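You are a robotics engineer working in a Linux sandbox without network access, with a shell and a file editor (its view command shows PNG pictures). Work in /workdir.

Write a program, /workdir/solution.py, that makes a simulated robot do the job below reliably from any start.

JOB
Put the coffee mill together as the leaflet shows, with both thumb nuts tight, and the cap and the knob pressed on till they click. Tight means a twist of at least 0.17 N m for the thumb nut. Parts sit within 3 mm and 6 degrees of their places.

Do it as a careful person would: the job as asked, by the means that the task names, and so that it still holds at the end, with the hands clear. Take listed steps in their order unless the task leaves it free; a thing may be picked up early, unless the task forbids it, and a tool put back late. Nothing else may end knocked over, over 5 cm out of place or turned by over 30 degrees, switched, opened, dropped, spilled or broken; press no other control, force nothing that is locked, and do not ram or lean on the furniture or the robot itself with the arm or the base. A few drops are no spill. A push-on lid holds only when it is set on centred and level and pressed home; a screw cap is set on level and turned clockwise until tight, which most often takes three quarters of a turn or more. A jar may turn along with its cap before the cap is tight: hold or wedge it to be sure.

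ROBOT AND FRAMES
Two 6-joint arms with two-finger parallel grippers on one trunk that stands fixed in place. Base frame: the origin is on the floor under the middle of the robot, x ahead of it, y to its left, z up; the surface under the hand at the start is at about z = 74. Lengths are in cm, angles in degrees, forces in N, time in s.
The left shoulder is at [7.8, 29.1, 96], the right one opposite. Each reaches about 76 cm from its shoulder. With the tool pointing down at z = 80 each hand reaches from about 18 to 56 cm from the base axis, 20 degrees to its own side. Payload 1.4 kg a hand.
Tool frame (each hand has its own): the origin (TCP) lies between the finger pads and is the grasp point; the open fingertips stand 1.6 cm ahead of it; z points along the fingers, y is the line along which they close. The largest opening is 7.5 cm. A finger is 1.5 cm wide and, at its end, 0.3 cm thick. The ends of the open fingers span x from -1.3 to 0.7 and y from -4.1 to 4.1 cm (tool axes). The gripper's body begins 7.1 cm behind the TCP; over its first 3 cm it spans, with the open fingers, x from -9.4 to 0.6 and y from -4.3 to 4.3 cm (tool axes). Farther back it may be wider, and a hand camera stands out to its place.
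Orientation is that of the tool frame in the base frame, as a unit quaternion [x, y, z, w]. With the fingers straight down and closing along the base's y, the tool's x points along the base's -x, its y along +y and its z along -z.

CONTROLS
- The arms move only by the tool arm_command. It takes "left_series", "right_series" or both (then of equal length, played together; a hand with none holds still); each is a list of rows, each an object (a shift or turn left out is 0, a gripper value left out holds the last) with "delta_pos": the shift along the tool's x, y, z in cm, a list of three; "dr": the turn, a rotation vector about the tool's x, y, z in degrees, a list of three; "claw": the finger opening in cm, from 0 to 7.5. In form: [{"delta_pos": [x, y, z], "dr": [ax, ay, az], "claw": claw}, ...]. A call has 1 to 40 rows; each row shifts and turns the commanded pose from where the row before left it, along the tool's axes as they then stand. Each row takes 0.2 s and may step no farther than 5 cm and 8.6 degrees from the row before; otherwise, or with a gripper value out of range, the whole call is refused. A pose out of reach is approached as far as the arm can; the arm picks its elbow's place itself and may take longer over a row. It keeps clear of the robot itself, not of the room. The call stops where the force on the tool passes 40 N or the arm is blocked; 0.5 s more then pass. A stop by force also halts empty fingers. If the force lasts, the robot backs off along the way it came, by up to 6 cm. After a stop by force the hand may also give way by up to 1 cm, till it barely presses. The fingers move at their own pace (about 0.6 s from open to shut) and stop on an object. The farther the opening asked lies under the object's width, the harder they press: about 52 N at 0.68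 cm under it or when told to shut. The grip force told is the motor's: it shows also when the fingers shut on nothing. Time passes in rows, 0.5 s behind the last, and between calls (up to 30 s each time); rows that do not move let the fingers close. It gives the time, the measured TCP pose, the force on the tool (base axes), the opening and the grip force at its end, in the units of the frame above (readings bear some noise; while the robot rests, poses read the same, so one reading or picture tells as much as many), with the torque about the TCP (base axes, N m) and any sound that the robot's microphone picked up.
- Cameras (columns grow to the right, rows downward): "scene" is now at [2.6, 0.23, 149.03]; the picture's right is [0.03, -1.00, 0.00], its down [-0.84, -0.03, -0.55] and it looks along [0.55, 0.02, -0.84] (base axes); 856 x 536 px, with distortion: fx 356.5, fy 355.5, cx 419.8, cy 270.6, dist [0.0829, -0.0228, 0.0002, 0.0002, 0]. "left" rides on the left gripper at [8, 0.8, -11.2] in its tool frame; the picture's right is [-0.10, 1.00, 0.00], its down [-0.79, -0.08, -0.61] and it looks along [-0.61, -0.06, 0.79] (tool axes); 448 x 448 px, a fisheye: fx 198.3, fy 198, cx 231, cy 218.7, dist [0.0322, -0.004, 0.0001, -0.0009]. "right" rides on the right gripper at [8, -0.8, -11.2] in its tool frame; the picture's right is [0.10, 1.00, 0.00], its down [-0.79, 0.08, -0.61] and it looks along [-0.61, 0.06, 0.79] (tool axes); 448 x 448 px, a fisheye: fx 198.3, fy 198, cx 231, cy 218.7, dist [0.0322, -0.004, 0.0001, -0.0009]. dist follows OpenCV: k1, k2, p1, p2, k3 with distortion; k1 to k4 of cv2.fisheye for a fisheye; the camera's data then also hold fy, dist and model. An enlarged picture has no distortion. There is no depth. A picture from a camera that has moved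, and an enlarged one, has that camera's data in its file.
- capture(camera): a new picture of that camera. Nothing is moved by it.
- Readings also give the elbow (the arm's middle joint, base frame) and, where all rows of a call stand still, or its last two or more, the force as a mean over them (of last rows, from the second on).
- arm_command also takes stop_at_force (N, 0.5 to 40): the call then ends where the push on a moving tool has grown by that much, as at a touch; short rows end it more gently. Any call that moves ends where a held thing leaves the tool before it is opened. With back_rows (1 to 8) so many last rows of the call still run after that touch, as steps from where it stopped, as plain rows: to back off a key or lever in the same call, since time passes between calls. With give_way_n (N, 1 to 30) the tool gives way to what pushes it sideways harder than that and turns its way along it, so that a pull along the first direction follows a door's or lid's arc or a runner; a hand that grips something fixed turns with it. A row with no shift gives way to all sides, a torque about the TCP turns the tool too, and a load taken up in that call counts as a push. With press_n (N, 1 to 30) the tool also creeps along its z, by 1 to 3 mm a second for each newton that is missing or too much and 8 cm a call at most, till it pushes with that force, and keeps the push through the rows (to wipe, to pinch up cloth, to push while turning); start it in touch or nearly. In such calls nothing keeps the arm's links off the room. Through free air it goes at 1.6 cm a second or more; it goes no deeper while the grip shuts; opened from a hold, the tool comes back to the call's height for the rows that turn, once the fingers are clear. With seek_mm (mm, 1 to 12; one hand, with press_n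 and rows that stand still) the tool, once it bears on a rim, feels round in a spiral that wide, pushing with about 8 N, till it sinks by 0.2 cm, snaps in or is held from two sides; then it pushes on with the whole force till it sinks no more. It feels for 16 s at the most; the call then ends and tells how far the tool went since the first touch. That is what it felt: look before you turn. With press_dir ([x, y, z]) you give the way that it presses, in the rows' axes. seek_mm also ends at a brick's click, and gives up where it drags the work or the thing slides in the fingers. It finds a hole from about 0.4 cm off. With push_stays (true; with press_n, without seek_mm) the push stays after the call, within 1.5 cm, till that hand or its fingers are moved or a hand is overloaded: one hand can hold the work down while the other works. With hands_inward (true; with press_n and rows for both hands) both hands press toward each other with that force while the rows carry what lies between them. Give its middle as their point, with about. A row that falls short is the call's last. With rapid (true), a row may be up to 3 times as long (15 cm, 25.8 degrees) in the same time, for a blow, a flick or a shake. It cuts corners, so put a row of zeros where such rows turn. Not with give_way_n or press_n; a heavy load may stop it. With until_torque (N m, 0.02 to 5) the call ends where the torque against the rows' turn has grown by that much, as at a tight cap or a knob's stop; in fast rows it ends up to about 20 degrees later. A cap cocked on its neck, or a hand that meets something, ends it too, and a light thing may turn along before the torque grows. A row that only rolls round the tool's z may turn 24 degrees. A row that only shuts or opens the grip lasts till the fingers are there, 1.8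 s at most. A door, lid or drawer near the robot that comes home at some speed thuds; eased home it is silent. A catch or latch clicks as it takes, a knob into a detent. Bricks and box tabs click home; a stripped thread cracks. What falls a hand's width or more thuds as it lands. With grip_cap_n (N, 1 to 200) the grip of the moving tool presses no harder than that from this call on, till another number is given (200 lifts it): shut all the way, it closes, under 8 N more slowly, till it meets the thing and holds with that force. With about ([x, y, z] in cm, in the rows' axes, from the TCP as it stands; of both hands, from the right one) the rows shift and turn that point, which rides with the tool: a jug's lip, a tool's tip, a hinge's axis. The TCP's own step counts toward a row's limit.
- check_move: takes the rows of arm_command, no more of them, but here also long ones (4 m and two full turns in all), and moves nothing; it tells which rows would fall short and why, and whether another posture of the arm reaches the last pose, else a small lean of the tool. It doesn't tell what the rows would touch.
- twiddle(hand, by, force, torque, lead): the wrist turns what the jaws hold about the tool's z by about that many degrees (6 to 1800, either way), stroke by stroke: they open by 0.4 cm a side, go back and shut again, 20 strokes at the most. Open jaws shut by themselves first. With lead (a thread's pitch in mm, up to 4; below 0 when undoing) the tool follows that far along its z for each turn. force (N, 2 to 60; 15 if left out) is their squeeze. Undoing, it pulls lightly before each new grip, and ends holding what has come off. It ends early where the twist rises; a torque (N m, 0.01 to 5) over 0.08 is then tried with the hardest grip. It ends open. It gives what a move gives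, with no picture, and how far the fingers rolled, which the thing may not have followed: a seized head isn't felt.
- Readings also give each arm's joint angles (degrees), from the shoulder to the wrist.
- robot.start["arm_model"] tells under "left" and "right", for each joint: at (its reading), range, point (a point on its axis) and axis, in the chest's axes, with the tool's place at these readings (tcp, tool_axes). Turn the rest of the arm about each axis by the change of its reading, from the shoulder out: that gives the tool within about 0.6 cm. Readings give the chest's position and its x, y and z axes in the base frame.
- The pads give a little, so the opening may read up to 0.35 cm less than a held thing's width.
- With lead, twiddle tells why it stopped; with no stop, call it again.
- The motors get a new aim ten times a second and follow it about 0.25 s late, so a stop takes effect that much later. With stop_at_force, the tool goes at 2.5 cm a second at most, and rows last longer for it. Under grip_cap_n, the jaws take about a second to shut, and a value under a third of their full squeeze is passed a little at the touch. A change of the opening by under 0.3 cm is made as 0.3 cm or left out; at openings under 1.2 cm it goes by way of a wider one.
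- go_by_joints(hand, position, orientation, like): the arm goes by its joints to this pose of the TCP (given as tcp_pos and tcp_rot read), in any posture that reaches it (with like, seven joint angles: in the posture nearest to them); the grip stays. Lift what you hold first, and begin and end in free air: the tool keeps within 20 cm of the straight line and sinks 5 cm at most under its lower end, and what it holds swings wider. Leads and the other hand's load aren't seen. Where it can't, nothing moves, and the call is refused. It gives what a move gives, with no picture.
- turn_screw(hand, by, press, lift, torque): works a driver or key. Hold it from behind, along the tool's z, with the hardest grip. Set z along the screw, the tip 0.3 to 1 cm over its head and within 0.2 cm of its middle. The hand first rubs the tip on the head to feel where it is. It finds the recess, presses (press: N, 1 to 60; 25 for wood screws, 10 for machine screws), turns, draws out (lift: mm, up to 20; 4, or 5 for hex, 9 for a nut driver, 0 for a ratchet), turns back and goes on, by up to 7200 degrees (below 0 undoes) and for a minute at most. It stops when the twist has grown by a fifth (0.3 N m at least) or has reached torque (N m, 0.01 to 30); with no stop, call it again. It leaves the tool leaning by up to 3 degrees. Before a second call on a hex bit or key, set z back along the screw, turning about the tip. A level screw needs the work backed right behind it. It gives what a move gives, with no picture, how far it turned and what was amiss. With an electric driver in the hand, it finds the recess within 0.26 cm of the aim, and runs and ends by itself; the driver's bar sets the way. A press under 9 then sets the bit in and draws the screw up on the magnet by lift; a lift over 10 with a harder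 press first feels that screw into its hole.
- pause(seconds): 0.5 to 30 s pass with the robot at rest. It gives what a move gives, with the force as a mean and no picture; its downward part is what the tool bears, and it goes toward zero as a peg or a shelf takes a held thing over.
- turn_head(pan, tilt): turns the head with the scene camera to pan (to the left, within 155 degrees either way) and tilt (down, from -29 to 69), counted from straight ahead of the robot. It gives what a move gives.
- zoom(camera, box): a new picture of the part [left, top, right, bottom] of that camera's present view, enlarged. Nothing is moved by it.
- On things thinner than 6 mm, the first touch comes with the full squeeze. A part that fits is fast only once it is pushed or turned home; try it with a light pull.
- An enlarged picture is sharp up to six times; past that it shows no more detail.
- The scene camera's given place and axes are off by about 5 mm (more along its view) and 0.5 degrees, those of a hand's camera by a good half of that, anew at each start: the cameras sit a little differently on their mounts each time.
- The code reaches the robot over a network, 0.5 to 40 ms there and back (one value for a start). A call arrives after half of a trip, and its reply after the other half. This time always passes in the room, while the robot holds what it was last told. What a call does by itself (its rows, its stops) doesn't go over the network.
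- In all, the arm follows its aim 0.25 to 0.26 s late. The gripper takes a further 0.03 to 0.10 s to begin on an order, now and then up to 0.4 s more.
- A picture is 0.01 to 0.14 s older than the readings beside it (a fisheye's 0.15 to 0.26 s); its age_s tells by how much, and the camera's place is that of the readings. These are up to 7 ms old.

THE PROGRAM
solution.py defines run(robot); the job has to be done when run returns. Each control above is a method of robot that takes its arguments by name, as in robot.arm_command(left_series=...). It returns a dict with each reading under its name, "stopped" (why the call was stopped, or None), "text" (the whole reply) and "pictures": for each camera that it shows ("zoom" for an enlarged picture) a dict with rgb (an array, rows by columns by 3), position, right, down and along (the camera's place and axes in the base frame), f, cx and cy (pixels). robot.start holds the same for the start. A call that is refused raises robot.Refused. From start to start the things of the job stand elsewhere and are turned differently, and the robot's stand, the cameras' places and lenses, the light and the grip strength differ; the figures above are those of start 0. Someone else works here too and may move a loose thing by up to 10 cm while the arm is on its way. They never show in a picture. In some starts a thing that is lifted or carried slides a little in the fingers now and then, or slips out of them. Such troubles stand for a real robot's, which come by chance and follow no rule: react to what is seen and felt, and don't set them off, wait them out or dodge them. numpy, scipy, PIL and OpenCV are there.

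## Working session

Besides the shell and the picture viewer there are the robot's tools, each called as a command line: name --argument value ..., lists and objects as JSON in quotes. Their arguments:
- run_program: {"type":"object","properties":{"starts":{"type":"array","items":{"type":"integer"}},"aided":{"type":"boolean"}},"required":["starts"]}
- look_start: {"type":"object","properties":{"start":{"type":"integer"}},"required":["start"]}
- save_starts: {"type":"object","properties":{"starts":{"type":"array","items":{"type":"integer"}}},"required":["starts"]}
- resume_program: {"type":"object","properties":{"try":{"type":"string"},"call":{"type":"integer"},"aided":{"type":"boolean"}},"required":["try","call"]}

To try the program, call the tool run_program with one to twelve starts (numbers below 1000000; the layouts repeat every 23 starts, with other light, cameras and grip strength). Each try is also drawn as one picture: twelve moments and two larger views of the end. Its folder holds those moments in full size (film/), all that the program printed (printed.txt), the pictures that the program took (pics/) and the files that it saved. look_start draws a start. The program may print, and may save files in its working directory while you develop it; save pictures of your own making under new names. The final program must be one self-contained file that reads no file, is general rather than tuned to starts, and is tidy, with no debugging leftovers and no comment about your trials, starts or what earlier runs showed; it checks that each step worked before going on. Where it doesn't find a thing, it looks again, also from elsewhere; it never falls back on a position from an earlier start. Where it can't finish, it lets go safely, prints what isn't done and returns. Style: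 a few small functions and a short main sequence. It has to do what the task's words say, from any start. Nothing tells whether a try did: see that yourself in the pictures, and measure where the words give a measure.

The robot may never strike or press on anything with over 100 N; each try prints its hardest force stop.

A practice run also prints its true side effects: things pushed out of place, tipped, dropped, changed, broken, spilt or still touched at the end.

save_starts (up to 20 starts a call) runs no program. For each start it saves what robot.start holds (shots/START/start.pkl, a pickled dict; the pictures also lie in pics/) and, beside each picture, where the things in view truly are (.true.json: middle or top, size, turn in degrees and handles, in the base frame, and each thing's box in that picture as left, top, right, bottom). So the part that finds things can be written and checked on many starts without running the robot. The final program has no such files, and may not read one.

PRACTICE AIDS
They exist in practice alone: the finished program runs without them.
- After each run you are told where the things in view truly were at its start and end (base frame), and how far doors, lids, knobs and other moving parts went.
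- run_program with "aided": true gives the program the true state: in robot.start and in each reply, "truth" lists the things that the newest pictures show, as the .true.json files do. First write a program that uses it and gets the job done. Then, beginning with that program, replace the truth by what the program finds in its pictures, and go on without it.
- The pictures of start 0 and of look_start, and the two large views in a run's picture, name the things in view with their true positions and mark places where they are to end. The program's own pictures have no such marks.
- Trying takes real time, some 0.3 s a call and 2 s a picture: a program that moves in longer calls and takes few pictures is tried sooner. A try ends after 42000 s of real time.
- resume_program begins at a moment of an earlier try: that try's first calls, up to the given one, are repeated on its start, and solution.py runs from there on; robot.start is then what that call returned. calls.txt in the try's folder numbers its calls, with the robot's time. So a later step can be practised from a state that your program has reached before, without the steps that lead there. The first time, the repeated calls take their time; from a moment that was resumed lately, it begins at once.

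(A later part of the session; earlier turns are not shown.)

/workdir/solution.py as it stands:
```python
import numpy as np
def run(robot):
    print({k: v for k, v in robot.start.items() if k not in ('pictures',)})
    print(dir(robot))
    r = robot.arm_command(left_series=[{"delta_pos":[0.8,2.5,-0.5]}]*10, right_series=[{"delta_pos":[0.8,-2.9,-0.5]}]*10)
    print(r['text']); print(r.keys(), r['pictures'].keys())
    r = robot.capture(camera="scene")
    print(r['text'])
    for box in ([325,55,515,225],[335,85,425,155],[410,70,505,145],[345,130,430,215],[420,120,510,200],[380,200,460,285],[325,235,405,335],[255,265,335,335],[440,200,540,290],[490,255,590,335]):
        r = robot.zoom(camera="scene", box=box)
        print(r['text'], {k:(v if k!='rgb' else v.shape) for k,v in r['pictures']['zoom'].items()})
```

```bash
cd /workdir; mkdir -p dev tmp; cat > dev/mont.py <<'EOF'
import sys, numpy as np
from PIL import Image, ImageDraw
def montage(items, cols, out, size=None, labels=None):
    ims=[Image.open(i).convert('RGB') if isinstance(i,str) else (Image.fromarray(i) if isinstance(i,np.ndarray) else i) for i in items]
    if size is None: size=ims[0].size
    rows=(len(ims)+cols-1)//cols
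    M=Image.new('RGB',(cols*size[0],rows*size[1]))
    for k,im in enumerate(ims):
        s=min(size[0]/im.size[0],size[1]/im.size[1])
        im=im.resize((int(im.size[0]*s),int(im.size[1]*s)),Image.LANCZOS)
        if labels:
            d=ImageDraw.Draw(im); d.rectangle([0,0,7*len(str(labels[k]))+4,12],fill=(0,0,0)); d.text((2,0),str(labels[k]),fill=(255,255,0))
        M.paste(im,((k%cols)*size[0],(k//cols)*size[1]))
    M.save(out)
if __name__=='__main__':
    out,cols,w,h=sys.argv[1],int(sys.argv[2]),int(sys.argv[3]),int(sys.argv[4])
    fs=sys.argv[5:]
    montage(fs,cols,out,(w,h),[ '/'.join(f.split('/')[-3::2])[:-4] for f in fs])
EOF
python3 - <<'EOF'
import sys; sys.path.insert(0,'dev')
from mont import *
import json,pickle
S=[1,2,3,4,5,6,7,8,9,10,11,12,23,24,25,46]
montage([Image.open(f'shots/{s}/pics/000_scene.png').crop((178,50,678,380)) for s in S],4,'tmp/a.png',labels=S)
for s in [0]+S+[47]:
    st=pickle.load(open(f'shots/{s}/start.pkl','rb'))
    T={}
    for c in ('scene','left','right'):
        j=json.load(open(f'shots/{s}/pics/000_{c}.true.json'))
        for t in (j if isinstance(j,list) else j['things']):
            T[(t['name'],tuple(t['centre']))]=t
    print(s, st['left_tcp_pos'], st['right_tcp_pos'], st['chest position'], st['head pan, tilt'], st['pictures']['scene']['position'], st['pictures']['scene']['f'], st['pictures']['left']['f'])
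    print('   ', '; '.join(f"{t['name'].split()[-1]} {t['centre'][:2]} {t['yaw']:.0f}" for k,t in sorted(T.items())), [t['foot_top_z'] for t in T.values() if 'case' in t['name']])
    if s in (1,2,3): print('    ', '; '.join(f"{t['name'].split()[-1]} {t['size']}" for k,t in sorted(T.items())))
EOF
```

```text
0 [29.64, 15.73, 100.11] [31.38, -11.83, 100.14] [0.0, -0.0, 95.99] [1.8, 56.8] [  2.6    0.23 149.03] 356.5 198.3
    hopper [51.5, 20.0] 2; shaft [58.6, -10.3] -109; case [55.6, 2.8] -83; knob [50.6, -17.6] -29; drawer [37.8, 13.1] 178; lid [42.6, 33.9] -73; crank [47.5, -32.6] -61; burr [43.5, -20.0] -13; cap [51.3, -23.8] -151; holder [58.6, -10.3] -109; spacer [38.2, -31.6] -56; nut [38.9, 24.4] -173; nut [62.9, 32.6] 46 [[74.0, 85.5]]
1 [29.56, 15.17, 100.19] [29.37, -15.95, 100.22] [-0.01, -0.01, 96.01] [-1.1, 57.0] [ 2.5900e+00 -1.4000e-01  1.4902e+02] 391.8 198.3
    hopper [52.0, 23.3] 87; shaft [47.1, -14.2] -56; case [62.2, 0.0] -180; knob [40.4, -38.2] -86; drawer [37.8, 18.6] -158; lid [51.2, 47.9] -26; crank [51.3, -28.3] 103; burr [48.6, -4.2] -94; cap [36.1, -14.8] 149; holder [47.1, -14.2] -56; spacer [45.4, 8.3] -171; nut [41.0, 0.3] 132; nut [64.5, 14.0] 90 [[74.0, 85.5]]
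     hopper [13.1, 13.1, 4.6]; shaft [2.6, 2.6, 13.4]; case [13.6, 13.6, 11.5]; knob [2.9, 2.9, 3.4]; drawer [6.4, 12.2, 4.4]; lid [7.2, 6.8, 1.7]; crank [10.2, 2.2, 2.1]; burr [4.1, 4.1, 2.8]; cap [1.6, 1.6, 1.8]; holder [6.0, 6.0, 2.0]; spacer [1.8, 1.8, 1.0]; nut [2.4, 2.4, 1.4]; nut [2.4, 2.4, 1.4]
2 [28.3, 17.61, 102.33] [27.23, -45.02, 102.09] [0.0, 0.02, 96.0] [-1.3, 56.9] [  2.6   -0.17 149.03] 431.4 198.3
    hopper [57.6, 21.5] -95; shaft [46.8, -19.4] -58; case [55.3, 0.8] -152; knob [39.0, -26.4] 47; drawer [37.7, 15.8] -2; lid [54.4, 40.0] 96; crank [46.8, -41.3] -65; burr [34.9, -5.1] 113; cap [42.8, -10.7] -160; holder [46.8, -19.4] -58; spacer [67.2, -23.7] 112; nut [33.9, 33.5] -171; nut [44.3, 30.0] -67 [[74.0, 85.5]]
     hopper [13.1, 13.1, 4.6]; shaft [2.6, 2.6, 13.4]; case [13.6, 13.6, 11.5]; knob [2.9, 2.9, 3.4]; drawer [6.4, 12.2, 4.4]; lid [7.2, 6.8, 1.7]; crank [10.2, 2.2, 2.1]; burr [4.1, 4.1, 2.8]; cap [1.6, 1.6, 1.8]; holder [6.0, 6.0, 2.0]; spacer [1.8, 1.8, 1.0]; nut [2.4, 2.4, 1.4]; nut [2.4, 2.4, 1.4]
3 [28.97, 16.84, 100.22] [26.76, -5.33, 100.23] [0.0, -0.01, 96.0] [-3.9, 59.9] [  2.24  -0.47 148.66] 331.4 198.3
    hopper [72.7, 7.8] 53; shaft [45.6, -12.8] -108; case [42.3, 4.9] 115; knob [29.5, -1.9] -161; drawer [62.0, 24.3] -136; crank [27.9, -13.9] 8; burr [53.6, 17.9] 12; cap [52.1, 25.6] 26; holder [45.6, -12.8] -108; spacer [37.1, -18.0] -26; nut [46.3, 20.8] 25; nut [59.3, 5.3] 105 [[74.0, 85.5]]
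     hopper [13.1, 13.1, 4.6]; shaft [2.6, 2.6, 13.4]; case [13.6, 13.6, 11.5]; knob [2.9, 2.9, 3.4]; drawer [6.4, 12.2, 4.4]; crank [10.2, 2.2, 2.1]; burr [4.1, 4.1, 2.8]; cap [1.6, 1.6, 1.8]; holder [6.0, 6.0, 2.0]; spacer [1.8, 1.8, 1.0]; nut [2.4, 2.4, 1.4]; nut [2.4, 2.4, 1.4]
4 [27.02, 44.08, 101.0] [32.98, -21.67, 100.24] [0.0, -0.0, 96.0] [-14.9, 67.9] [  1.04  -1.5  147.77] 324.5 198.3
    hopper [54.8, 9.5] 73; shaft [49.6, -25.3] -97; case [53.9, -11.1] 153; knob [32.1, -4.9] -77; drawer [36.9, 14.1] -41; lid [33.6, 33.7] -71; crank [59.6, -31.3] 138; burr [34.3, -37.1] 118; cap [35.6, -44.2] -24; holder [49.6, -25.3] -97; spacer [42.8, -26.9] -96; nut [52.0, 21.3] 160; nut [57.0, 20.9] -92 [[74.0, 85.5]]
5 [27.2, 3.83, 100.28] [31.55, -23.68, 100.22] [0.01, -0.02, 96.0] [-28.5, 58.9] [  1.52  -3.33 148.78] 388.7 198.3
    hopper [51.7, -1.5] -3; shaft [50.0, -43.8] -72; case [42.5, -28.0] -3; knob [32.3, -62.0] 76; drawer [26.4, -23.7] -48; lid [47.6, 11.6] 109; crank [55.5, -18.5] -86; burr [58.8, -55.0] -96; cap [32.2, -69.0] -146; holder [50.0, -43.8] -72; spacer [31.7, -35.9] -28; nut [32.3, 7.3] 175; nut [38.8, -14.0] -111 [[74.0, 85.5]]
6 [30.81, 12.65, 100.28] [32.95, -21.69, 100.22] [-0.01, -0.0, 96.01] [1.2, 56.6] [  2.73   0.15 148.92] 381.2 198.3
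    hopper [58.5, 19.5] -135; shaft [51.0, -19.5] -64; case [58.2, -2.3] 17; knob [69.5, -33.4] -163; drawer [37.9, 29.0] 124; lid [40.3, 12.6] -78; crank [54.5, -42.9] -110; burr [42.3, -34.8] 162; cap [48.5, -30.4] 74; holder [51.0, -19.5] -64; spacer [41.8, -21.0] 144; nut [39.2, 5.5] 166; nut [46.5, -9.4] -57 [[74.0, 85.5]]
7 [29.36, 26.54, 103.19] [29.88, -39.59, 99.85] [0.01, -0.01, 96.01] [14.8, 61.3] [  1.87   1.7  148.5 ] 315.4 198.3
    hopper [47.3, 41.9] 155; shaft [53.3, -15.1] -102; case [50.8, 12.0] 29; knob [30.6, -22.5] -11; drawer [33.3, 21.5] -13; lid [32.7, 35.4] -105; crank [53.4, -36.9] -87; burr [47.2, -6.5] 55; cap [58.7, -22.0] -116; holder [53.3, -15.1] -102; spacer [39.1, -10.3] 13; nut [30.3, -4.1] 134; nut [32.7, 43.1] -10 [[74.0, 85.5]]
8 [29.15, 16.22, 100.18] [25.68, -9.18, 100.16] [0.01, -0.01, 96.01] [6.0, 56.4] [  2.62   0.76 149.09] 386.0 198.3
    hopper [53.9, 17.7] 134; shaft [63.8, -19.1] -102; case [54.9, -3.6] -110; knob [49.8, -34.9] 116; drawer [38.9, 41.7] -11; lid [54.1, 42.9] 122; crank [48.1, -17.4] -169; burr [36.4, 5.2] -82; cap [36.1, -27.2] -101; spacer [37.6, -2.1] 161; nut [35.8, 22.3] 159; nut [37.2, 14.4] 33 [[74.0, 85.5]]
9 [26.4, 6.75, 100.27] [24.35, -12.24, 103.19] [0.01, 0.0, 96.0] [-4.3, 61.9] [  1.99  -0.5  148.42] 395.9 198.3
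    hopper [65.7, -3.7] -41; shaft [35.4, -16.3] -134; case [52.3, -21.1] -135; knob [23.4, -16.9] 95; drawer [41.4, 4.3] 164; lid [57.8, 7.0] 71; crank [33.0, -4.0] 137; burr [44.6, -7.6] 99; cap [20.1, -30.6] 79; holder [35.4, -16.3] -134; spacer [25.8, -31.5] -127; nut [51.1, 18.2] -106; nut [66.0, 15.4] -41 [[74.0, 85.5]]
10 [30.38, 13.67, 100.24] [26.15, -8.29, 100.25] [0.01, 0.01, 95.99] [-2.8, 59.0] [  2.35  -0.35 148.77] 317.2 198.3
    hopper [52.9, 30.5] -5; shaft [47.3, -6.6] -59; case [57.3, -24.2] -113; knob [32.7, 4.0] 59; drawer [35.4, 19.7] -65; lid [55.3, 47.3] 21; crank [32.6, -22.2] 82; burr [63.6, 6.2] -99; cap [52.9, 11.0] 101; holder [47.3, -6.6] -59; spacer [37.4, -30.4] 155; nut [37.1, 34.7] 37; nut [41.3, 40.7] 115 [[74.0, 85.5]]
11 [30.99, 12.42, 100.28] [30.96, -12.37, 100.21] [-0.0, 0.01, 96.01] [9.1, 60.7] [  2.07   1.07 148.57] 367.2 198.3
    hopper [33.3, 15.3] 80; shaft [52.7, -6.1] -62; case [44.3, -28.1] -92; knob [28.8, -31.9] -6; drawer [29.0, 40.9] -118; lid [39.1, 29.3] -166; crank [31.7, -11.7] -84; burr [44.3, 2.1] -32; cap [49.6, 15.2] -8; holder [52.7, -6.1] -62; spacer [36.4, 0.4] 124; nut [26.8, 30.5] -88; nut [49.7, 38.8] 159 [[74.0, 85.5]]
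12 [32.24, 22.81, 100.23] [27.28, -1.39, 100.2] [-0.0, 0.01, 96.01] [7.6, 58.0] [  2.42   0.93 148.89] 403.0 198.3
    hopper [58.9, 36.0] -73; shaft [49.4, -0.3] -118; case [56.5, 16.3] 5; knob [38.0, -30.3] 63; drawer [40.0, 21.4] -92; lid [38.2, 36.8] 173; crank [42.0, -16.1] 144; burr [55.5, -9.9] 52; cap [28.8, 7.7] -48; holder [49.4, -0.3] -118; spacer [31.4, -0.9] 24; nut [30.2, 19.8] -84; nut [47.1, 35.6] -132 [[74.0, 85.5]]
23 [29.59, 15.44, 100.15] [26.98, -44.82, 99.91] [-0.0, -0.0, 96.0] [1.2, 56.5] [2.6600e+00 1.4000e-01 1.4909e+02] 434.0 198.3
    hopper [51.5, 20.0] 2; shaft [58.6, -10.3] -109; case [55.6, 2.8] -83; knob [50.6, -17.6] -29; drawer [37.8, 13.1] 178; lid [42.6, 33.9] -73; crank [47.5, -32.6] -61; burr [43.5, -20.0] -13; cap [51.3, -23.8] -151; spacer [38.2, -31.6] -56; nut [38.9, 24.4] -173; nut [62.9, 32.6] 46 [[74.0, 85.5]]
24 [26.39, 45.9, 99.96] [30.37, -14.04, 100.23] [0.0, -0.01, 96.01] [2.8, 56.7] [  2.61   0.35 149.05] 316.9 198.3
    hopper [52.0, 23.3] 87; shaft [47.1, -14.2] -56; case [62.2, 0.0] -180; knob [40.4, -38.2] -86; drawer [37.8, 18.6] -158; lid [51.2, 47.9] -26; crank [51.3, -28.3] 103; burr [48.6, -4.2] -94; cap [36.1, -14.8] 149; holder [47.1, -14.2] -56; spacer [45.4, 8.3] -171; nut [41.0, 0.3] 132; nut [64.5, 14.0] 90 [[74.0, 85.5]]
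25 [30.69, 12.88, 100.28] [26.61, -6.74, 100.26] [0.02, 0.0, 96.0] [2.4, 57.2] [  2.57   0.3  149.  ] 392.9 198.3
    hopper [57.6, 21.5] -95; shaft [46.8, -19.4] -58; case [55.3, 0.8] -152; knob [39.0, -26.4] 47; drawer [37.7, 15.8] -2; lid [54.4, 40.0] 96; crank [46.8, -41.3] -65; burr [34.9, -5.1] 113; cap [42.8, -10.7] -160; holder [46.8, -19.4] -58; nut [33.9, 33.5] -171; nut [44.3, 30.0] -67 [[74.0, 85.5]]
46 [28.56, 17.36, 100.15] [30.64, -13.27, 100.15] [-0.01, 0.01, 96.0] [6.0, 56.9] [  2.56   0.75 149.03] 434.2 198.3
    hopper [51.5, 20.0] 2; shaft [58.6, -10.3] -109; case [55.6, 2.8] -83; knob [50.6, -17.6] -29; drawer [37.8, 13.1] 178; lid [42.6, 33.9] -73; crank [47.5, -32.6] -61; burr [43.5, -20.0] -13; cap [51.3, -23.8] -151; holder [58.6, -10.3] -109; spacer [38.2, -31.6] -56; nut [38.9, 24.4] -173; nut [62.9, 32.6] 46 [[74.0, 85.5]]
47 [29.99, 14.31, 100.16] [30.78, -12.99, 100.25] [-0.01, -0.0, 96.0] [2.8, 56.5] [  2.64   0.35 149.08] 395.8 198.3
    hopper [52.0, 23.3] 87; shaft [47.1, -14.2] -56; case [62.2, 0.0] -180; knob [40.4, -38.2] -86; drawer [37.8, 18.6] -158; lid [51.2, 47.9] -26; crank [51.3, -28.3] 103; burr [48.6, -4.2] -94; cap [36.1, -14.8] 149; holder [47.1, -14.2] -56; spacer [45.4, 8.3] -171; nut [41.0, 0.3] 132; nut [64.5, 14.0] 90 [[74.0, 85.5]]
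```

View /workdir/tmp/a.png

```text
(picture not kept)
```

```bash
cd /workdir; python3 dev/mont.py tmp/a.png 3 640 400 shots/{3,5,9,10,11,7}/pics/000_scene.png; cat shots/3/pics/000_scene.true.json | head -c 700
```

```text
{"time_s": 0.0, "things": [{"name": "coffee mill case", "centre": [42.3, 4.9, 79.7], "size": [13.6, 13.6, 11.5], "yaw": 115.0, "tilt": 0, "foot_top_z": [74.0, 85.5], "box": [350, 235, 428, 319]}, {"name": "burr shaft", "centre": [45.6, -12.8, 81.7], "size": [2.6, 2.6, 13.4], "yaw": -108.0, "tilt": 0, "foot_top_z": [75.0, 88.4]}, {"name": "ring burr", "centre": [53.6, 17.9, 75.4], "size": [4.1, 4.1, 2.8], "yaw": 12.0, "tilt": 0, "foot_top_z": [74.0, 76.8], "box": [340, 240, 350, 258]}, {"name": "bean hopper", "centre": [72.7, 7.8, 76.3], "size": [13.1, 13.1, 4.6], "yaw": 53.0, "tilt": 0, "foot_top_z": [74.0, 78.6], "box": [352, 177, 403, 205]}, {"name": "steel spacer", "centre": [37.1, -18.0,
```

View /workdir/tmp/a.png

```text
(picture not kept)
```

```bash
cd /workdir
cat > dev/base0.py <<'EOF'
import json, pickle, time
import numpy as np, cv2
from scipy.spatial.transform import Rotation as Rot

def pose(R=np.eye(3), p=(0, 0, 0)):
    T = np.eye(4); T[:3, :3] = R; T[:3, 3] = p
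    return T
def rotv(v):
    return cv2.Rodrigues(np.radians(np.asarray(v, float)))[0]
def vec(R):
    return Rot.from_matrix(R[:3, :3]).as_rotvec(degrees=True)
inv = np.linalg.inv
def toolR(az, lean):
    return rotv([0, 0, az]) @ rotv([0, -lean, 0]) @ np.diag([-1., 1, -1])

class Arm:
    def __init__(s, robot, side):
        s.robot, s.side = robot, side
        m = robot.start['arm_model'][side]
        k = [0, 1, 3, 4, 5, 6]
        s.q0 = np.array(m['at'])[k]; s.rng = np.array(m['range'])[k]
        s.pt = np.array(m['point'])[k] + [0, 0, 96]; s.ax = np.array(m['axis'])[k]
        s.T0 = pose(np.array(m['tool_axes']).T, np.array(m['tcp']) + [0, 0, 96])
        s.read(robot.start); s.cmd = s.T.copy()
    def read(s, r):
        s.r = r
        s.T = pose(Rot.from_quat(r[s.side + '_tcp_rot']).as_matrix(), r[s.side + '_tcp_pos'])
        s.q = np.array(r[s.side + '_joint angles'])[[0, 1, 3, 4, 5, 6]]
        s.F = np.array(r[s.side + '_contact_force']); s.w = r[s.side + '_grip_width']
    def fk(s, q):
        T = np.eye(4)
        for p, a, d in zip(s.pt, s.ax, q - s.q0):
            R = rotv(a * d); T = T @ pose(R, p - R @ p)
        return T @ s.T0
    def rows(s, rows, **kw):
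        r = s.robot.arm_command(**{s.side + '_series': rows}, **kw); s.read(r)
        return r
    def go(s, T, step=2.5, turn=6, claw=None, still=0, **kw):
        p0, R0 = s.cmd[:3, 3], s.cmd[:3, :3]
        w = vec(R0.T @ T[:3, :3])
        n = max(1, int(np.ceil(max(np.linalg.norm(T[:3, 3] - p0) / step, np.linalg.norm(w) / turn))))
        rows = []; A = s.cmd
        for i in range(1, n + 1):
            B = pose(R0 @ rotv(w * i / n), p0 + (T[:3, 3] - p0) * i / n)
            D = inv(A) @ B; A = B
            rows.append({'delta_pos': D[:3, 3].tolist(), 'dr': vec(D).tolist()})
        if claw is not None: rows[0]['claw'] = claw
        rows += [{'delta_pos': [0, 0, 0]}] * still
        for i in range(0, len(rows), 40):
            r = s.rows(rows[i:i + 40], **kw)
        s.cmd = T.copy()
        return r
    def err(s):
        return np.round(s.T[:3, 3] - s.cmd[:3, 3], 2), np.round(vec(s.T[:3, :3] @ s.cmd[:3, :3].T), 1)
    def az(s, p):
        return np.degrees(np.arctan2(p[1] - s.pt[0][1], p[0] - s.pt[0][0]))
    def at(s, p, lean, az=None):
        return pose(toolR(s.az(p) if az is None else az, lean), p)
    def park(s):
        sg = 1 if s.side == 'left' else -1
        s.go(s.at([30, 35 * sg, 103], 20)); s.go(s.at([20, 51 * sg, 103], 20))
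def project(pic, P):
    d = np.asarray(P, float) - pic['position']
    x, y, z = d @ pic['right'], d @ pic['down'], d @ pic['along']
    k = pic.get('dist')
    if pic.get('model') == 'fisheye':
        r = np.hypot(x, y); th = np.arctan2(r, z)
        s = th * (1 + k[0] * th**2 + k[1] * th**4 + k[2] * th**6 + k[3] * th**8) / r
    elif k is not None:
        r2 = (x * x + y * y) / z**2; s = (1 + k[0] * r2 + k[1] * r2**2) / z
    else: s = 1 / z
    return np.stack([pic['cx'] + pic['f'] * x * s, pic['cy'] + pic.get('fy', pic['f']) * y * s], -1)
def extra(r):
    skip = ('tcp_', 'contact_force', 'wrist_torque', 'grip_width', 'grip_force', 'joint angles', 'elbow', 'chest', 'head pan', 'joints allow')
    return [l for l in r['text'].split('\n') if not any(k in l[:32] for k in skip)]
EOF
cat dev/base0.py > solution.py; cat >> solution.py <<'EOF'
def run(robot):
    np.set_printoptions(suppress=True, precision=2, linewidth=200)
    L, R = Arm(robot, 'left'), Arm(robot, 'right')
    t0=time.time()
    L.park(); print('L', L.err(), L.q, extra(L.r))
    R.go(R.at([44, -6, 95], 30)); print(R.err(), R.q, R.F, extra(R.r))
    for i in range(3):
        R.go(R.cmd); print('still', R.err(), R.F, extra(R.r))
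    for ax in range(3):
        for d in [0.1] * 8 + [-0.1] * 12:
            T = R.cmd.copy(); T[ax, 3] += d
            R.go(T); print(ax, R.cmd[:3, 3], R.T[:3, 3], R.err(), R.F, R.q)
    print(time.time()-t0)
    r = robot.capture(camera='right'); print({k:v for k,v in r['pictures']['right'].items() if k!='rgb'}, r.keys())
    for box in ([150,120,310,280],[190,170,265,245],[60,150,160,250],[20,20,428,428]):
        r = robot.zoom(camera='right', box=box); print(r['text'], {k:(v if k!='rgb' else v.shape) for k,v in r['pictures']['zoom'].items()})
    R.go(R.cmd, claw=0, still=5)
    for box in ([150,120,310,280],[190,170,265,245]):
        r = robot.zoom(camera='right', box=box)
    robot.capture(camera='scene')
    robot.zoom(camera='scene', box=[380,150,620,300])
    print(time.time()-t0)
EOF
```

```text
(no output)
```

run_program --starts '[0]' --aided true

```text
start 0: the program ran to its end; ended at 54 s after 76 calls; force stops 0; side effects: none; picture: runs/003_start0/film.png
truly, at the start (base frame, cm): coffee mill case middle [55.6, 2.8, 79.7], turned -83.0 degrees; burr shaft middle [58.6, -10.3, 81.7], turned -109.0 degrees; ring burr middle [43.5, -20.0, 75.4], turned -13.0 degrees; bean hopper middle [51.5, 20.0, 76.3], turned 2.0 degrees; hopper lid middle [42.6, 33.9, 74.8], turned -73.0 degrees; steel spacer middle [38.2, -31.6, 74.5], turned -56.0 degrees; mill crank middle [47.5, -32.6, 75.0], turned -61.0 degrees; grounds drawer middle [37.8, 13.1, 76.2], turned 178.0 degrees; thumb nut middle [62.9, 32.6, 74.7], turned 46.0 degrees; thumb nut middle [38.9, 24.4, 74.7], turned -173.0 degrees; shaft cap middle [51.3, -23.8, 74.9], turned -151.0 degrees; crank knob middle [50.6, -17.6, 75.7], turned -29.0 degrees; shaft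 holder middle [58.6, -10.3, 75.0], turned -109.0 degrees
truly, at the end (base frame, cm): coffee mill case middle [55.6, 2.8, 79.7], turned -83.0 degrees; burr shaft middle [58.6, -10.3, 81.7], turned -109.0 degrees; ring burr middle [43.5, -20.0, 75.4], turned -13.0 degrees; bean hopper middle [51.5, 20.0, 76.3], turned 2.0 degrees; hopper lid middle [42.6, 33.9, 74.8], turned -73.0 degrees; steel spacer middle [38.2, -31.6, 74.5], turned -56.0 degrees; mill crank middle [47.5, -32.6, 75.0], turned -61.0 degrees; grounds drawer middle [37.8, 13.1, 76.2], turned 178.0 degrees; thumb nut middle [62.9, 32.6, 74.7], turned 46.0 degrees; thumb nut middle [38.9, 24.4, 74.7], turned -173.0 degrees; shaft cap middle [51.3, -23.8, 74.9], turned -151.0 degrees; crank knob middle [50.6, -17.6, 75.7], turned -29.0 degrees; shaft holder middle [58.6, -10.3, 75.0], turned -109.0 degrees; leaflet middle [83.6, 1.1, 87.3], turned -71.0 degrees
.39 95.04] (array([-0.07,  0.01, -0.16]), array([-0.3,  0.4, -0. ])) [ 1.2  0.5 -0.3] [32.2 20.4 89.4 40.6 90.1 -0.1]
2 [43.6 -6.4 95.1] [43.57 -6.39 95.05] (array([-0.03,  0.01, -0.05]), array([-0.2,  0.3,  0. ])) [1.  1.1 0.2] [32.2 20.4 89.4 40.6 90.1 -0.1]
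2 [43.6 -6.4 95. ] [43.55 -6.44 94.9 ] (array([-0.05, -0.04, -0.1 ]), array([-0.3,  0.4, -0. ])) [-3.2 -2.3 -1.5] [32.2 20.4 89.7 40.3 90.1 -0.1]
2 [43.6 -6.4 94.9] [43.59 -6.39 94.91] (array([-0.01,  0.01,  0.01]), array([-0.1,  0.2, -0.1])) [3.7 2.1 1.7] [32.2 20.4 89.8 40.  90.1 -0.1]
2 [43.6 -6.4 94.8] [43.53 -6.36 94.88] (array([-0.07,  0.04,  0.08]), array([-0.1,  0.2, -0.1])) [ 0.8  1.  -0.3] [32.2 20.4 89.8 40.  90.1 -0.1]
2 [43.6 -6.4 94.7] [43.53 -6.37 94.72] (array([-0.07,  0.03,  0.02]), array([-0.1,  0.2, -0.1])) [0.9 0.5 1. ] [32.2 20.4 90.2 39.7 90.1 -0.1]
2 [43.6 -6.4 94.6] [43.49 -6.4  94.54] (array([-0.11, -0.  , -0.06]), array([-0.3,  0.2, -0. ])) [ 1.4  0.2 -0.3] [32.2 20.4 90.6 39.3 90.1 -0.1]
27.056131839752197
{'position': array([ 33.24, -13.73, 100.22]), 'right': array([-0.6 ,  0.8 , -0.05]), 'down': array([0.28, 0.27, 0.92]), 'along': array([ 0.75,  0.54, -0.38]), 'f': 198.3, 'cx': 231.0, 'cy': 218.7, 'fy': 198.0, 'dist': array([ 0.03, -0.  ,  0.  , -0.  ]), 'model': 'fisheye', 'age_s': 0.216} dict_keys(['stopped', 'text', 'taken', 'truth', 'pictures'])
2.44 times; it has an f, cx and cy of its own {'position': array([ 33.24, -13.73, 100.22]), 'right': array([-0.6 ,  0.8 , -0.05]), 'down': array([0.28, 0.27, 0.92]), 'along': array([ 0.75,  0.54, -0.38]), 'f': 484.7, 'cx': 226.9, 'cy': 280.8, 'age_s': 0.236, 'rgb': (448, 448, 3)}
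5.80 times; it has an f, cx and cy of its own {'position': array([ 33.24, -13.73, 100.22]), 'right': array([-0.6 ,  0.8 , -0.05]), 'down': array([0.28, 0.27, 0.92]), 'along': array([ 0.75,  0.54, -0.38]), 'f': 1150.7, 'cx': 245.1, 'cy': 292.2, 'age_s': 0.233, 'rgb': (448, 448, 3)}
2.77 times; it has an f, cx and cy of its own {'position': array([ 33.24, -13.73, 100.22]), 'right': array([-0.6 ,  0.8 , -0.05]), 'down': array([0.28, 0.27, 0.92]), 'along': array([ 0.75,  0.54, -0.38]), 'f': 549.3, 'cx': 652.9, 'cy': 298.0, 'age_s': 0.219, 'rgb': (448, 448, 3)}
0.53 times; it has an f, cx and cy of its own {'position': array([ 33.24, -13.73, 100.22]), 'right': array([-0.6 ,  0.8 , -0.05]), 'down': array([0.28, 0.27, 0.92]), 'along': array([ 0.75,  0.54, -0.38]), 'f': 104.5, 'cx': 223.8, 'cy': 223.8, 'age_s': 0.239, 'rgb': (448, 448, 3)}
34.306525468826294
```

```bash
cd /workdir; cat runs/002_start0/printed.txt | head -66; ls runs/002_start0/pics
```

```text
cat: runs/002_start0/printed.txt: No such file or directory
ls: cannot access 'runs/002_start0/pics': No such file or directory
```

```bash
cd /workdir; ls runs; cat runs/003_start0/printed.txt | head -48 | sed 's/array//g'; ls runs/003_start0/pics | tr '\n' ' '; python3 dev/mont.py tmp/a.png 4 448 448 $(ls runs/003_start0/pics/*.png | tail -9 | head -7) runs/003_start0/pics/076_zoom.png
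```

```text
001_start0
003_start0
L (([-0.19, -0.13, -0.15]), ([-0.2,  0.3, -0.2])) [-56.4 -12.2 104.1  68.5  89.9  -0.4] ['t: 4.3']
(([-0.05,  0.12,  0.33]), ([ 0.2, -0.2,  0.1])) [32.4 21.2 87.8 40.7 90.   0. ] [0.4 1.  1.4] ['t: 6.4']
still (([-0.03,  0.08,  0.34]), ([ 0.2, -0.2,  0.1])) [-0.2 -0.2  1.6] ['t: 7.1', 'left_mean force: [-0.11, -1.16, -0.71]', 'right_mean force: [-0.15, 0.22, 0.6]']
still (([-0.03,  0.08,  0.34]), ([ 0. , -0.2,  0.1])) [0.1 0.3 0.9] ['t: 7.9', 'left_mean force: [-0.17, -0.72, -0.83]', 'right_mean force: [-0.16, 0.35, 0.45]']
still (([-0.03,  0.07,  0.33]), ([ 0. , -0.2,  0.1])) [ 0.5 -0.6  0.8] ['t: 8.6', 'left_mean force: [0.07, -1.08, -0.41]', 'right_mean force: [-0.24, -0.27, 0.74]']
0 [44.1 -6.  95. ] [43.97 -5.87 95.26] (([-0.13,  0.13,  0.26]), ([-0. , -0.3,  0. ])) [4.2 2.3 2.6] [32.5 21.3 87.8 40.7 90.2  0.1]
0 [44.2 -6.  95. ] [44.05 -5.94 95.13] (([-0.15,  0.06,  0.13]), ([-0.1, -0.1, -0.1])) [-1.7 -0.9 -0.7] [32.3 21.5 87.8 40.7 90.1  0. ]
0 [44.3 -6.  95. ] [44.05 -5.95 95.12] (([-0.25,  0.05,  0.12]), ([-0.1, -0.1, -0.1])) [-1.4 -0.8 -0.1] [32.3 21.5 87.7 40.7 90.1  0. ]
0 [44.4 -6.  95. ] [44.2  -5.93 95.09] (([-0.2 ,  0.07,  0.09]), ([-0. , -0.2, -0.1])) [-1.8 -0.6 -0.8] [32.2 21.8 87.5 40.7 90.1  0. ]
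0 [44.5 -6.  95. ] [44.25 -5.92 95.09] (([-0.25,  0.08,  0.09]), ([-0. , -0.2, -0.1])) [-5.4 -3.5 -2. ] [32.2 21.9 87.3 40.7 90.1  0. ]
0 [44.6 -6.  95. ] [44.44 -6.01 95.11] (([-0.16, -0.01,  0.11]), ([ 0. , -0.3, -0.2])) [-2.9 -1.  -0.5] [32.  22.1 87.1 40.7 90.1 -0.2]
0 [44.7 -6.  95. ] [44.57 -5.97 95.17] (([-0.13,  0.03,  0.17]), ([ 0. , -0.4, -0.2])) [-1.4 -0.9  0.5] [32.  22.3 86.7 40.7 90.1 -0.2]
0 [44.8 -6.  95. ] [44.7  -5.97 95.04] (([-0.1 ,  0.03,  0.04]), ([ 0. , -0.3, -0.2])) [-2.3 -1.1 -1. ] [31.9 22.6 86.5 40.7 90.  -0.3]
0 [44.7 -6.  95. ] [44.69 -5.97 95.07] (([-0.01,  0.03,  0.07]), ([ 0.1, -0.4, -0.2])) [-0.2 -0.1  0.5] [31.9 22.6 86.5 40.7 90.1 -0.3]
0 [44.6 -6.  95. ] [44.68 -5.95 95.06] (([0.08, 0.05, 0.06]), ([-0. , -0.3, -0.1])) [0.2 0.7 1.2] [31.9 22.6 86.5 40.7 90.1 -0.3]
0 [44.5 -6.  95. ] [44.6  -5.95 95.  ] (([0.1 , 0.05, 0.  ]), ([-0. , -0.2, -0.1])) [1.  1.3 0. ] [32.  22.6 86.6 40.7 90.1 -0.3]
0 [44.4 -6.  95. ] [44.51 -5.97 94.89] (([ 0.11,  0.03, -0.11]), ([-0.2,  0. , -0.1])) [1.5 0.6 0. ] [32.  22.6 86.8 40.7 90.1 -0.3]
0 [44.3 -6.  95. ] [44.39 -6.02 94.83] (([ 0.09, -0.02, -0.17]), ([-0.3,  0.1, -0.1])) [1.8 0.6 0.1] [32.  22.5 87.1 40.7 90.1 -0.3]
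0 [44.2 -6.  95. ] [44.25 -6.1  94.79] (([ 0.05, -0.1 , -0.21]), ([-0.3,  0.2, -0. ])) [2.2 0.6 0.5] [32.1 22.2 87.5 40.7 90.1 -0.3]
0 [44.1 -6.  95. ] [44.15 -6.04 94.71] (([ 0.05, -0.04, -0.29]), ([-0.3,  0.4, -0. ])) [ 2.   0.7 -0.3] [32.2 22.1 87.7 40.7 90.1 -0.2]
0 [44. -6. 95.] [44.   -6.11 94.78] (([ 0.  , -0.11, -0.22]), ([-0.3,  0.4, -0. ])) [1.8 1.3 0.6] [32.2 21.8 88.1 40.7 90.1 -0.2]
0 [43.9 -6.  95. ] [44.   -6.11 94.76] (([ 0.1 , -0.11, -0.24]), ([-0.3,  0.4, -0. ])) [1.8 0.8 1.1] [32.2 21.8 88.1 40.7 90.1 -0.2]
0 [43.8 -6.  95. ] [43.82 -6.07 94.68] (([ 0.02, -0.07, -0.32]), ([-0.4,  0.3,  0.1])) [4.2 2.6 0.2] [32.4 21.5 88.5 40.5 90.1  0. ]
0 [43.7 -6.  95. ] [43.82 -6.06 94.82] (([ 0.12, -0.06, -0.18]), ([-0.3,  0.2, -0. ])) [1.8 1.3 1.1] [32.4 21.4 88.5 40.5 90.1  0. ]
0 [43.6 -6.  95. ] [43.65 -6.1  94.68] (([ 0.05, -0.1 , -0.32]), ([-0.3,  0.4, -0. ])) [-2.6 -1.1  0.4] [32.4 21.2 89.1 40.3 90.1  0. ]
1 [43.6 -5.9 95. ] [43.59 -6.03 94.68] (([-0.01, -0.13, -0.32]), ([-0.3,  0.4, -0. ])) [ 1.   0.1 -1.2] [32.5 21.1 89.1 40.2 90.1  0.1]
1 [43.6 -5.8 95. ] [43.58 -5.95 94.7 ] (([-0.02, -0.15, -0.3 ]), ([-0.3,  0.4, -0. ])) [-1.9 -2.5 -2.7] [32.7 21.2 89.1 40.3 90.2  0.2]
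1 [43.6 -5.7 95. ] [43.53 -5.81 94.76] (([-0.07, -0.11, -0.24]), ([-0.3,  0.3,  0.2])) [-1.2 -1.   0.1] [32.8 21.2 89.  40.2 90.2  0.4]
1 [43.6 -5.6 95. ] [43.59 -5.69 94.9 ] (([-0.01, -0.09, -0.1 ]), ([0. , 0.2, 0.2])) [-1.1 -1.4  0.1] [32.9 21.2 88.7 40.3 90.2  0.4]
1 [43.6 -5.5 95. ] [43.62 -5.58 94.99] (([ 0.02, -0.08, -0.01]), ([0.1, 0.1, 0.2])) [-0.7 -1.2 -1. ] [33.  21.2 88.5 40.2 90.2  0.5]
1 [43.6 -5.4 95. ] [43.64 -5.44 95.06] (([ 0.04, -0.04,  0.06]), ([ 0.2, -0.1,  0.2])) [1.4 0.8 0.4] [33.1 21.3 88.3 40.2 90.2  0.6]
1 [43.6 -5.3 95. ] [43.59 -5.38 95.05] (([-0.01, -0.08,  0.05]), ([ 0.2, -0. ,  0.2])) [-1.1 -0.5 -0.5] [33.2 21.3 88.3 40.2 90.2  0.7]
1 [43.6 -5.2 95. ] [43.62 -5.24 95.09] (([ 0.02, -0.04,  0.09]), ([ 0.2, -0.1,  0.2])) [-0.8 -0.1  1.5] [33.4 21.4 88.  40.3 90.3  0.8]
1 [43.6 -5.3 95. ] [43.67 -5.32 95.12] (([ 0.07, -0.02,  0.12]), ([ 0.4, -0.1,  0.2])) [-1.  -1.3 -0.7] [33.2 21.4 88.  40.3 90.2  0.8]
1 [43.6 -5.4 95. ] [43.69 -5.34 95.15] (([0.09, 0.06, 0.15]), ([ 0.4, -0.1,  0.2])) [2.8 0.9 0.2] [33.2 21.3 88.1 40.3 90.2  0.8]
1 [43.6 -5.5 95. ] [43.68 -5.33 95.12] (([0.08, 0.17, 0.12]), ([0.3, 0. , 0.2])) [-0.1 -0.2 -0.3] [33.2 21.4 88.  40.3 90.2  0.8]
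1 [43.6 -5.6 95. ] [43.71 -5.39 95.12] (([0.11, 0.21, 0.12]), ([0.4, 0. , 0.1])) [0.3 0.  0.2] [33.1 21.4 88.  40.3 90.2  0.8]
1 [43.6 -5.7 95. ] [43.58 -5.53 94.9 ] (([-0.02,  0.17, -0.1 ]), ([ 0.1,  0.2, -0. ])) [1.  0.6 0.3] [33.1 21.4 88.4 40.3 90.2  0.7]
1 [43.6 -5.8 95. ] [43.57 -5.64 94.82] (([-0.03,  0.16, -0.18]), ([ 0.1,  0.2, -0. ])) [1.4 1.  0.2] [33.  21.3 88.6 40.3 90.1  0.7]
1 [43.6 -5.9 95. ] [43.6  -5.68 94.82] (([ 0.  ,  0.22, -0.18]), ([ 0. ,  0.3, -0. ])) [1.2 1.5 0.8] [32.9 21.4 88.6 40.3 90.2  0.6]
1 [43.6 -6.  95. ] [43.57 -5.82 94.8 ] (([-0.03,  0.18, -0.2 ]), ([-0.1,  0.4, -0.1])) [ 2.1  0.3 -0.1] [32.8 21.2 88.9 40.3 90.2  0.5]
1 [43.6 -6.1 95. ] [43.62 -5.92 94.8 ] (([ 0.02,  0.18, -0.2 ]), ([-0.1,  0.4, -0.1])) [ 1.4  1.2 -0.5] [32.6 21.2 88.9 40.3 90.1  0.4]
1 [43.6 -6.2 95. ] [43.55 -6.02 94.76] (([-0.05,  0.18, -0.24]), ([-0.2,  0.3, -0.1])) [1.4 1.6 0.5] [32.6 21.  89.2 40.3 90.1  0.3]
1 [43.6 -6.3 95. ] [43.55 -6.22 94.8 ] (([-0.05,  0.08, -0.2 ]), ([-0.2,  0.3, -0.1])) [0.9 1.6 0.5] [32.4 20.8 89.4 40.2 90.1  0.1]
1 [43.6 -6.4 95. ] [43.5  -6.32 94.78] (([-0.1 ,  0.08, -0.22]), ([-0.3,  0.4, -0.1])) [-1.6 -1.4 -1.3] [32.3 20.5 89.8 40.2 90.1  0. ]
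2 [43.6 -6.4 95.1] [43.52 -6.36 94.83] (([-0.08,  0.04, -0.27]), ([-0.3,  0.3, -0.1])) [ 4.2  2.3 -0.2] [32.2 20.5 89.8 40.2 90.1  0. ]
2 [43.6 -6.4 95.2] [43.52 -6.34 94.79] (([-0.08,  0.06, -0.41]), ([-0.3,  0.4, -0.1])) [ 0.2 -0.3 -0.8] [32.3 20.5 89.7 40.2 90.1  0. ]
2 [43.6 -6.4 95.3] [43.5  -6.35 94.85] (([-0.1 ,  0.05, -0.45]), ([-0.3,  0.3, -0.1])) [ 0.   0.3 -0.3] [32.3 20.5 89.6 40.3 90.1  0. ]
000_left.json 000_left.png 000_right.json 000_right.png 000_scene.json 000_scene.png 077_right.json 077_right.png 078_zoom.json 078_zoom.png 079_zoom.json 079_zoom.png 080_zoom.json 080_zoom.png 081_zoom.json 081_zoom.png 083_zoom.json 083_zoom.png 084_zoom.json 084_zoom.png 085_scene.json 085_scene.png 086_zoom.json 086_zoom.png Traceback (most recent call last):
  File "/workdir/dev/mont.py", line 18, in <module>
    montage(fs,cols,out,(w,h),[ '/'.join(f.split('/')[-3::2])[:-4] for f in fs])
    ~~~~~~~^^^^^^^^^^^^^^^^^^^^^^^^^^^^^^^^^^^^^^^^^^^^^^^^^^^^^^^^^^^^^^^^^^^^^
  File "/workdir/dev/mont.py", line 4, in montage
    ims=[Image.open(i).convert('RGB') if isinstance(i,str) else (Image.fromarray(i) if isinstance(i,np.ndarray) else i) for i in items]
         ~~~~~~~~~~^^^
    fp = builtins.open(filename, "rb")
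FileNotFoundError: [Errno 2] No such file or directory: 'runs/003_start0/pics/076_zoom.png'
```

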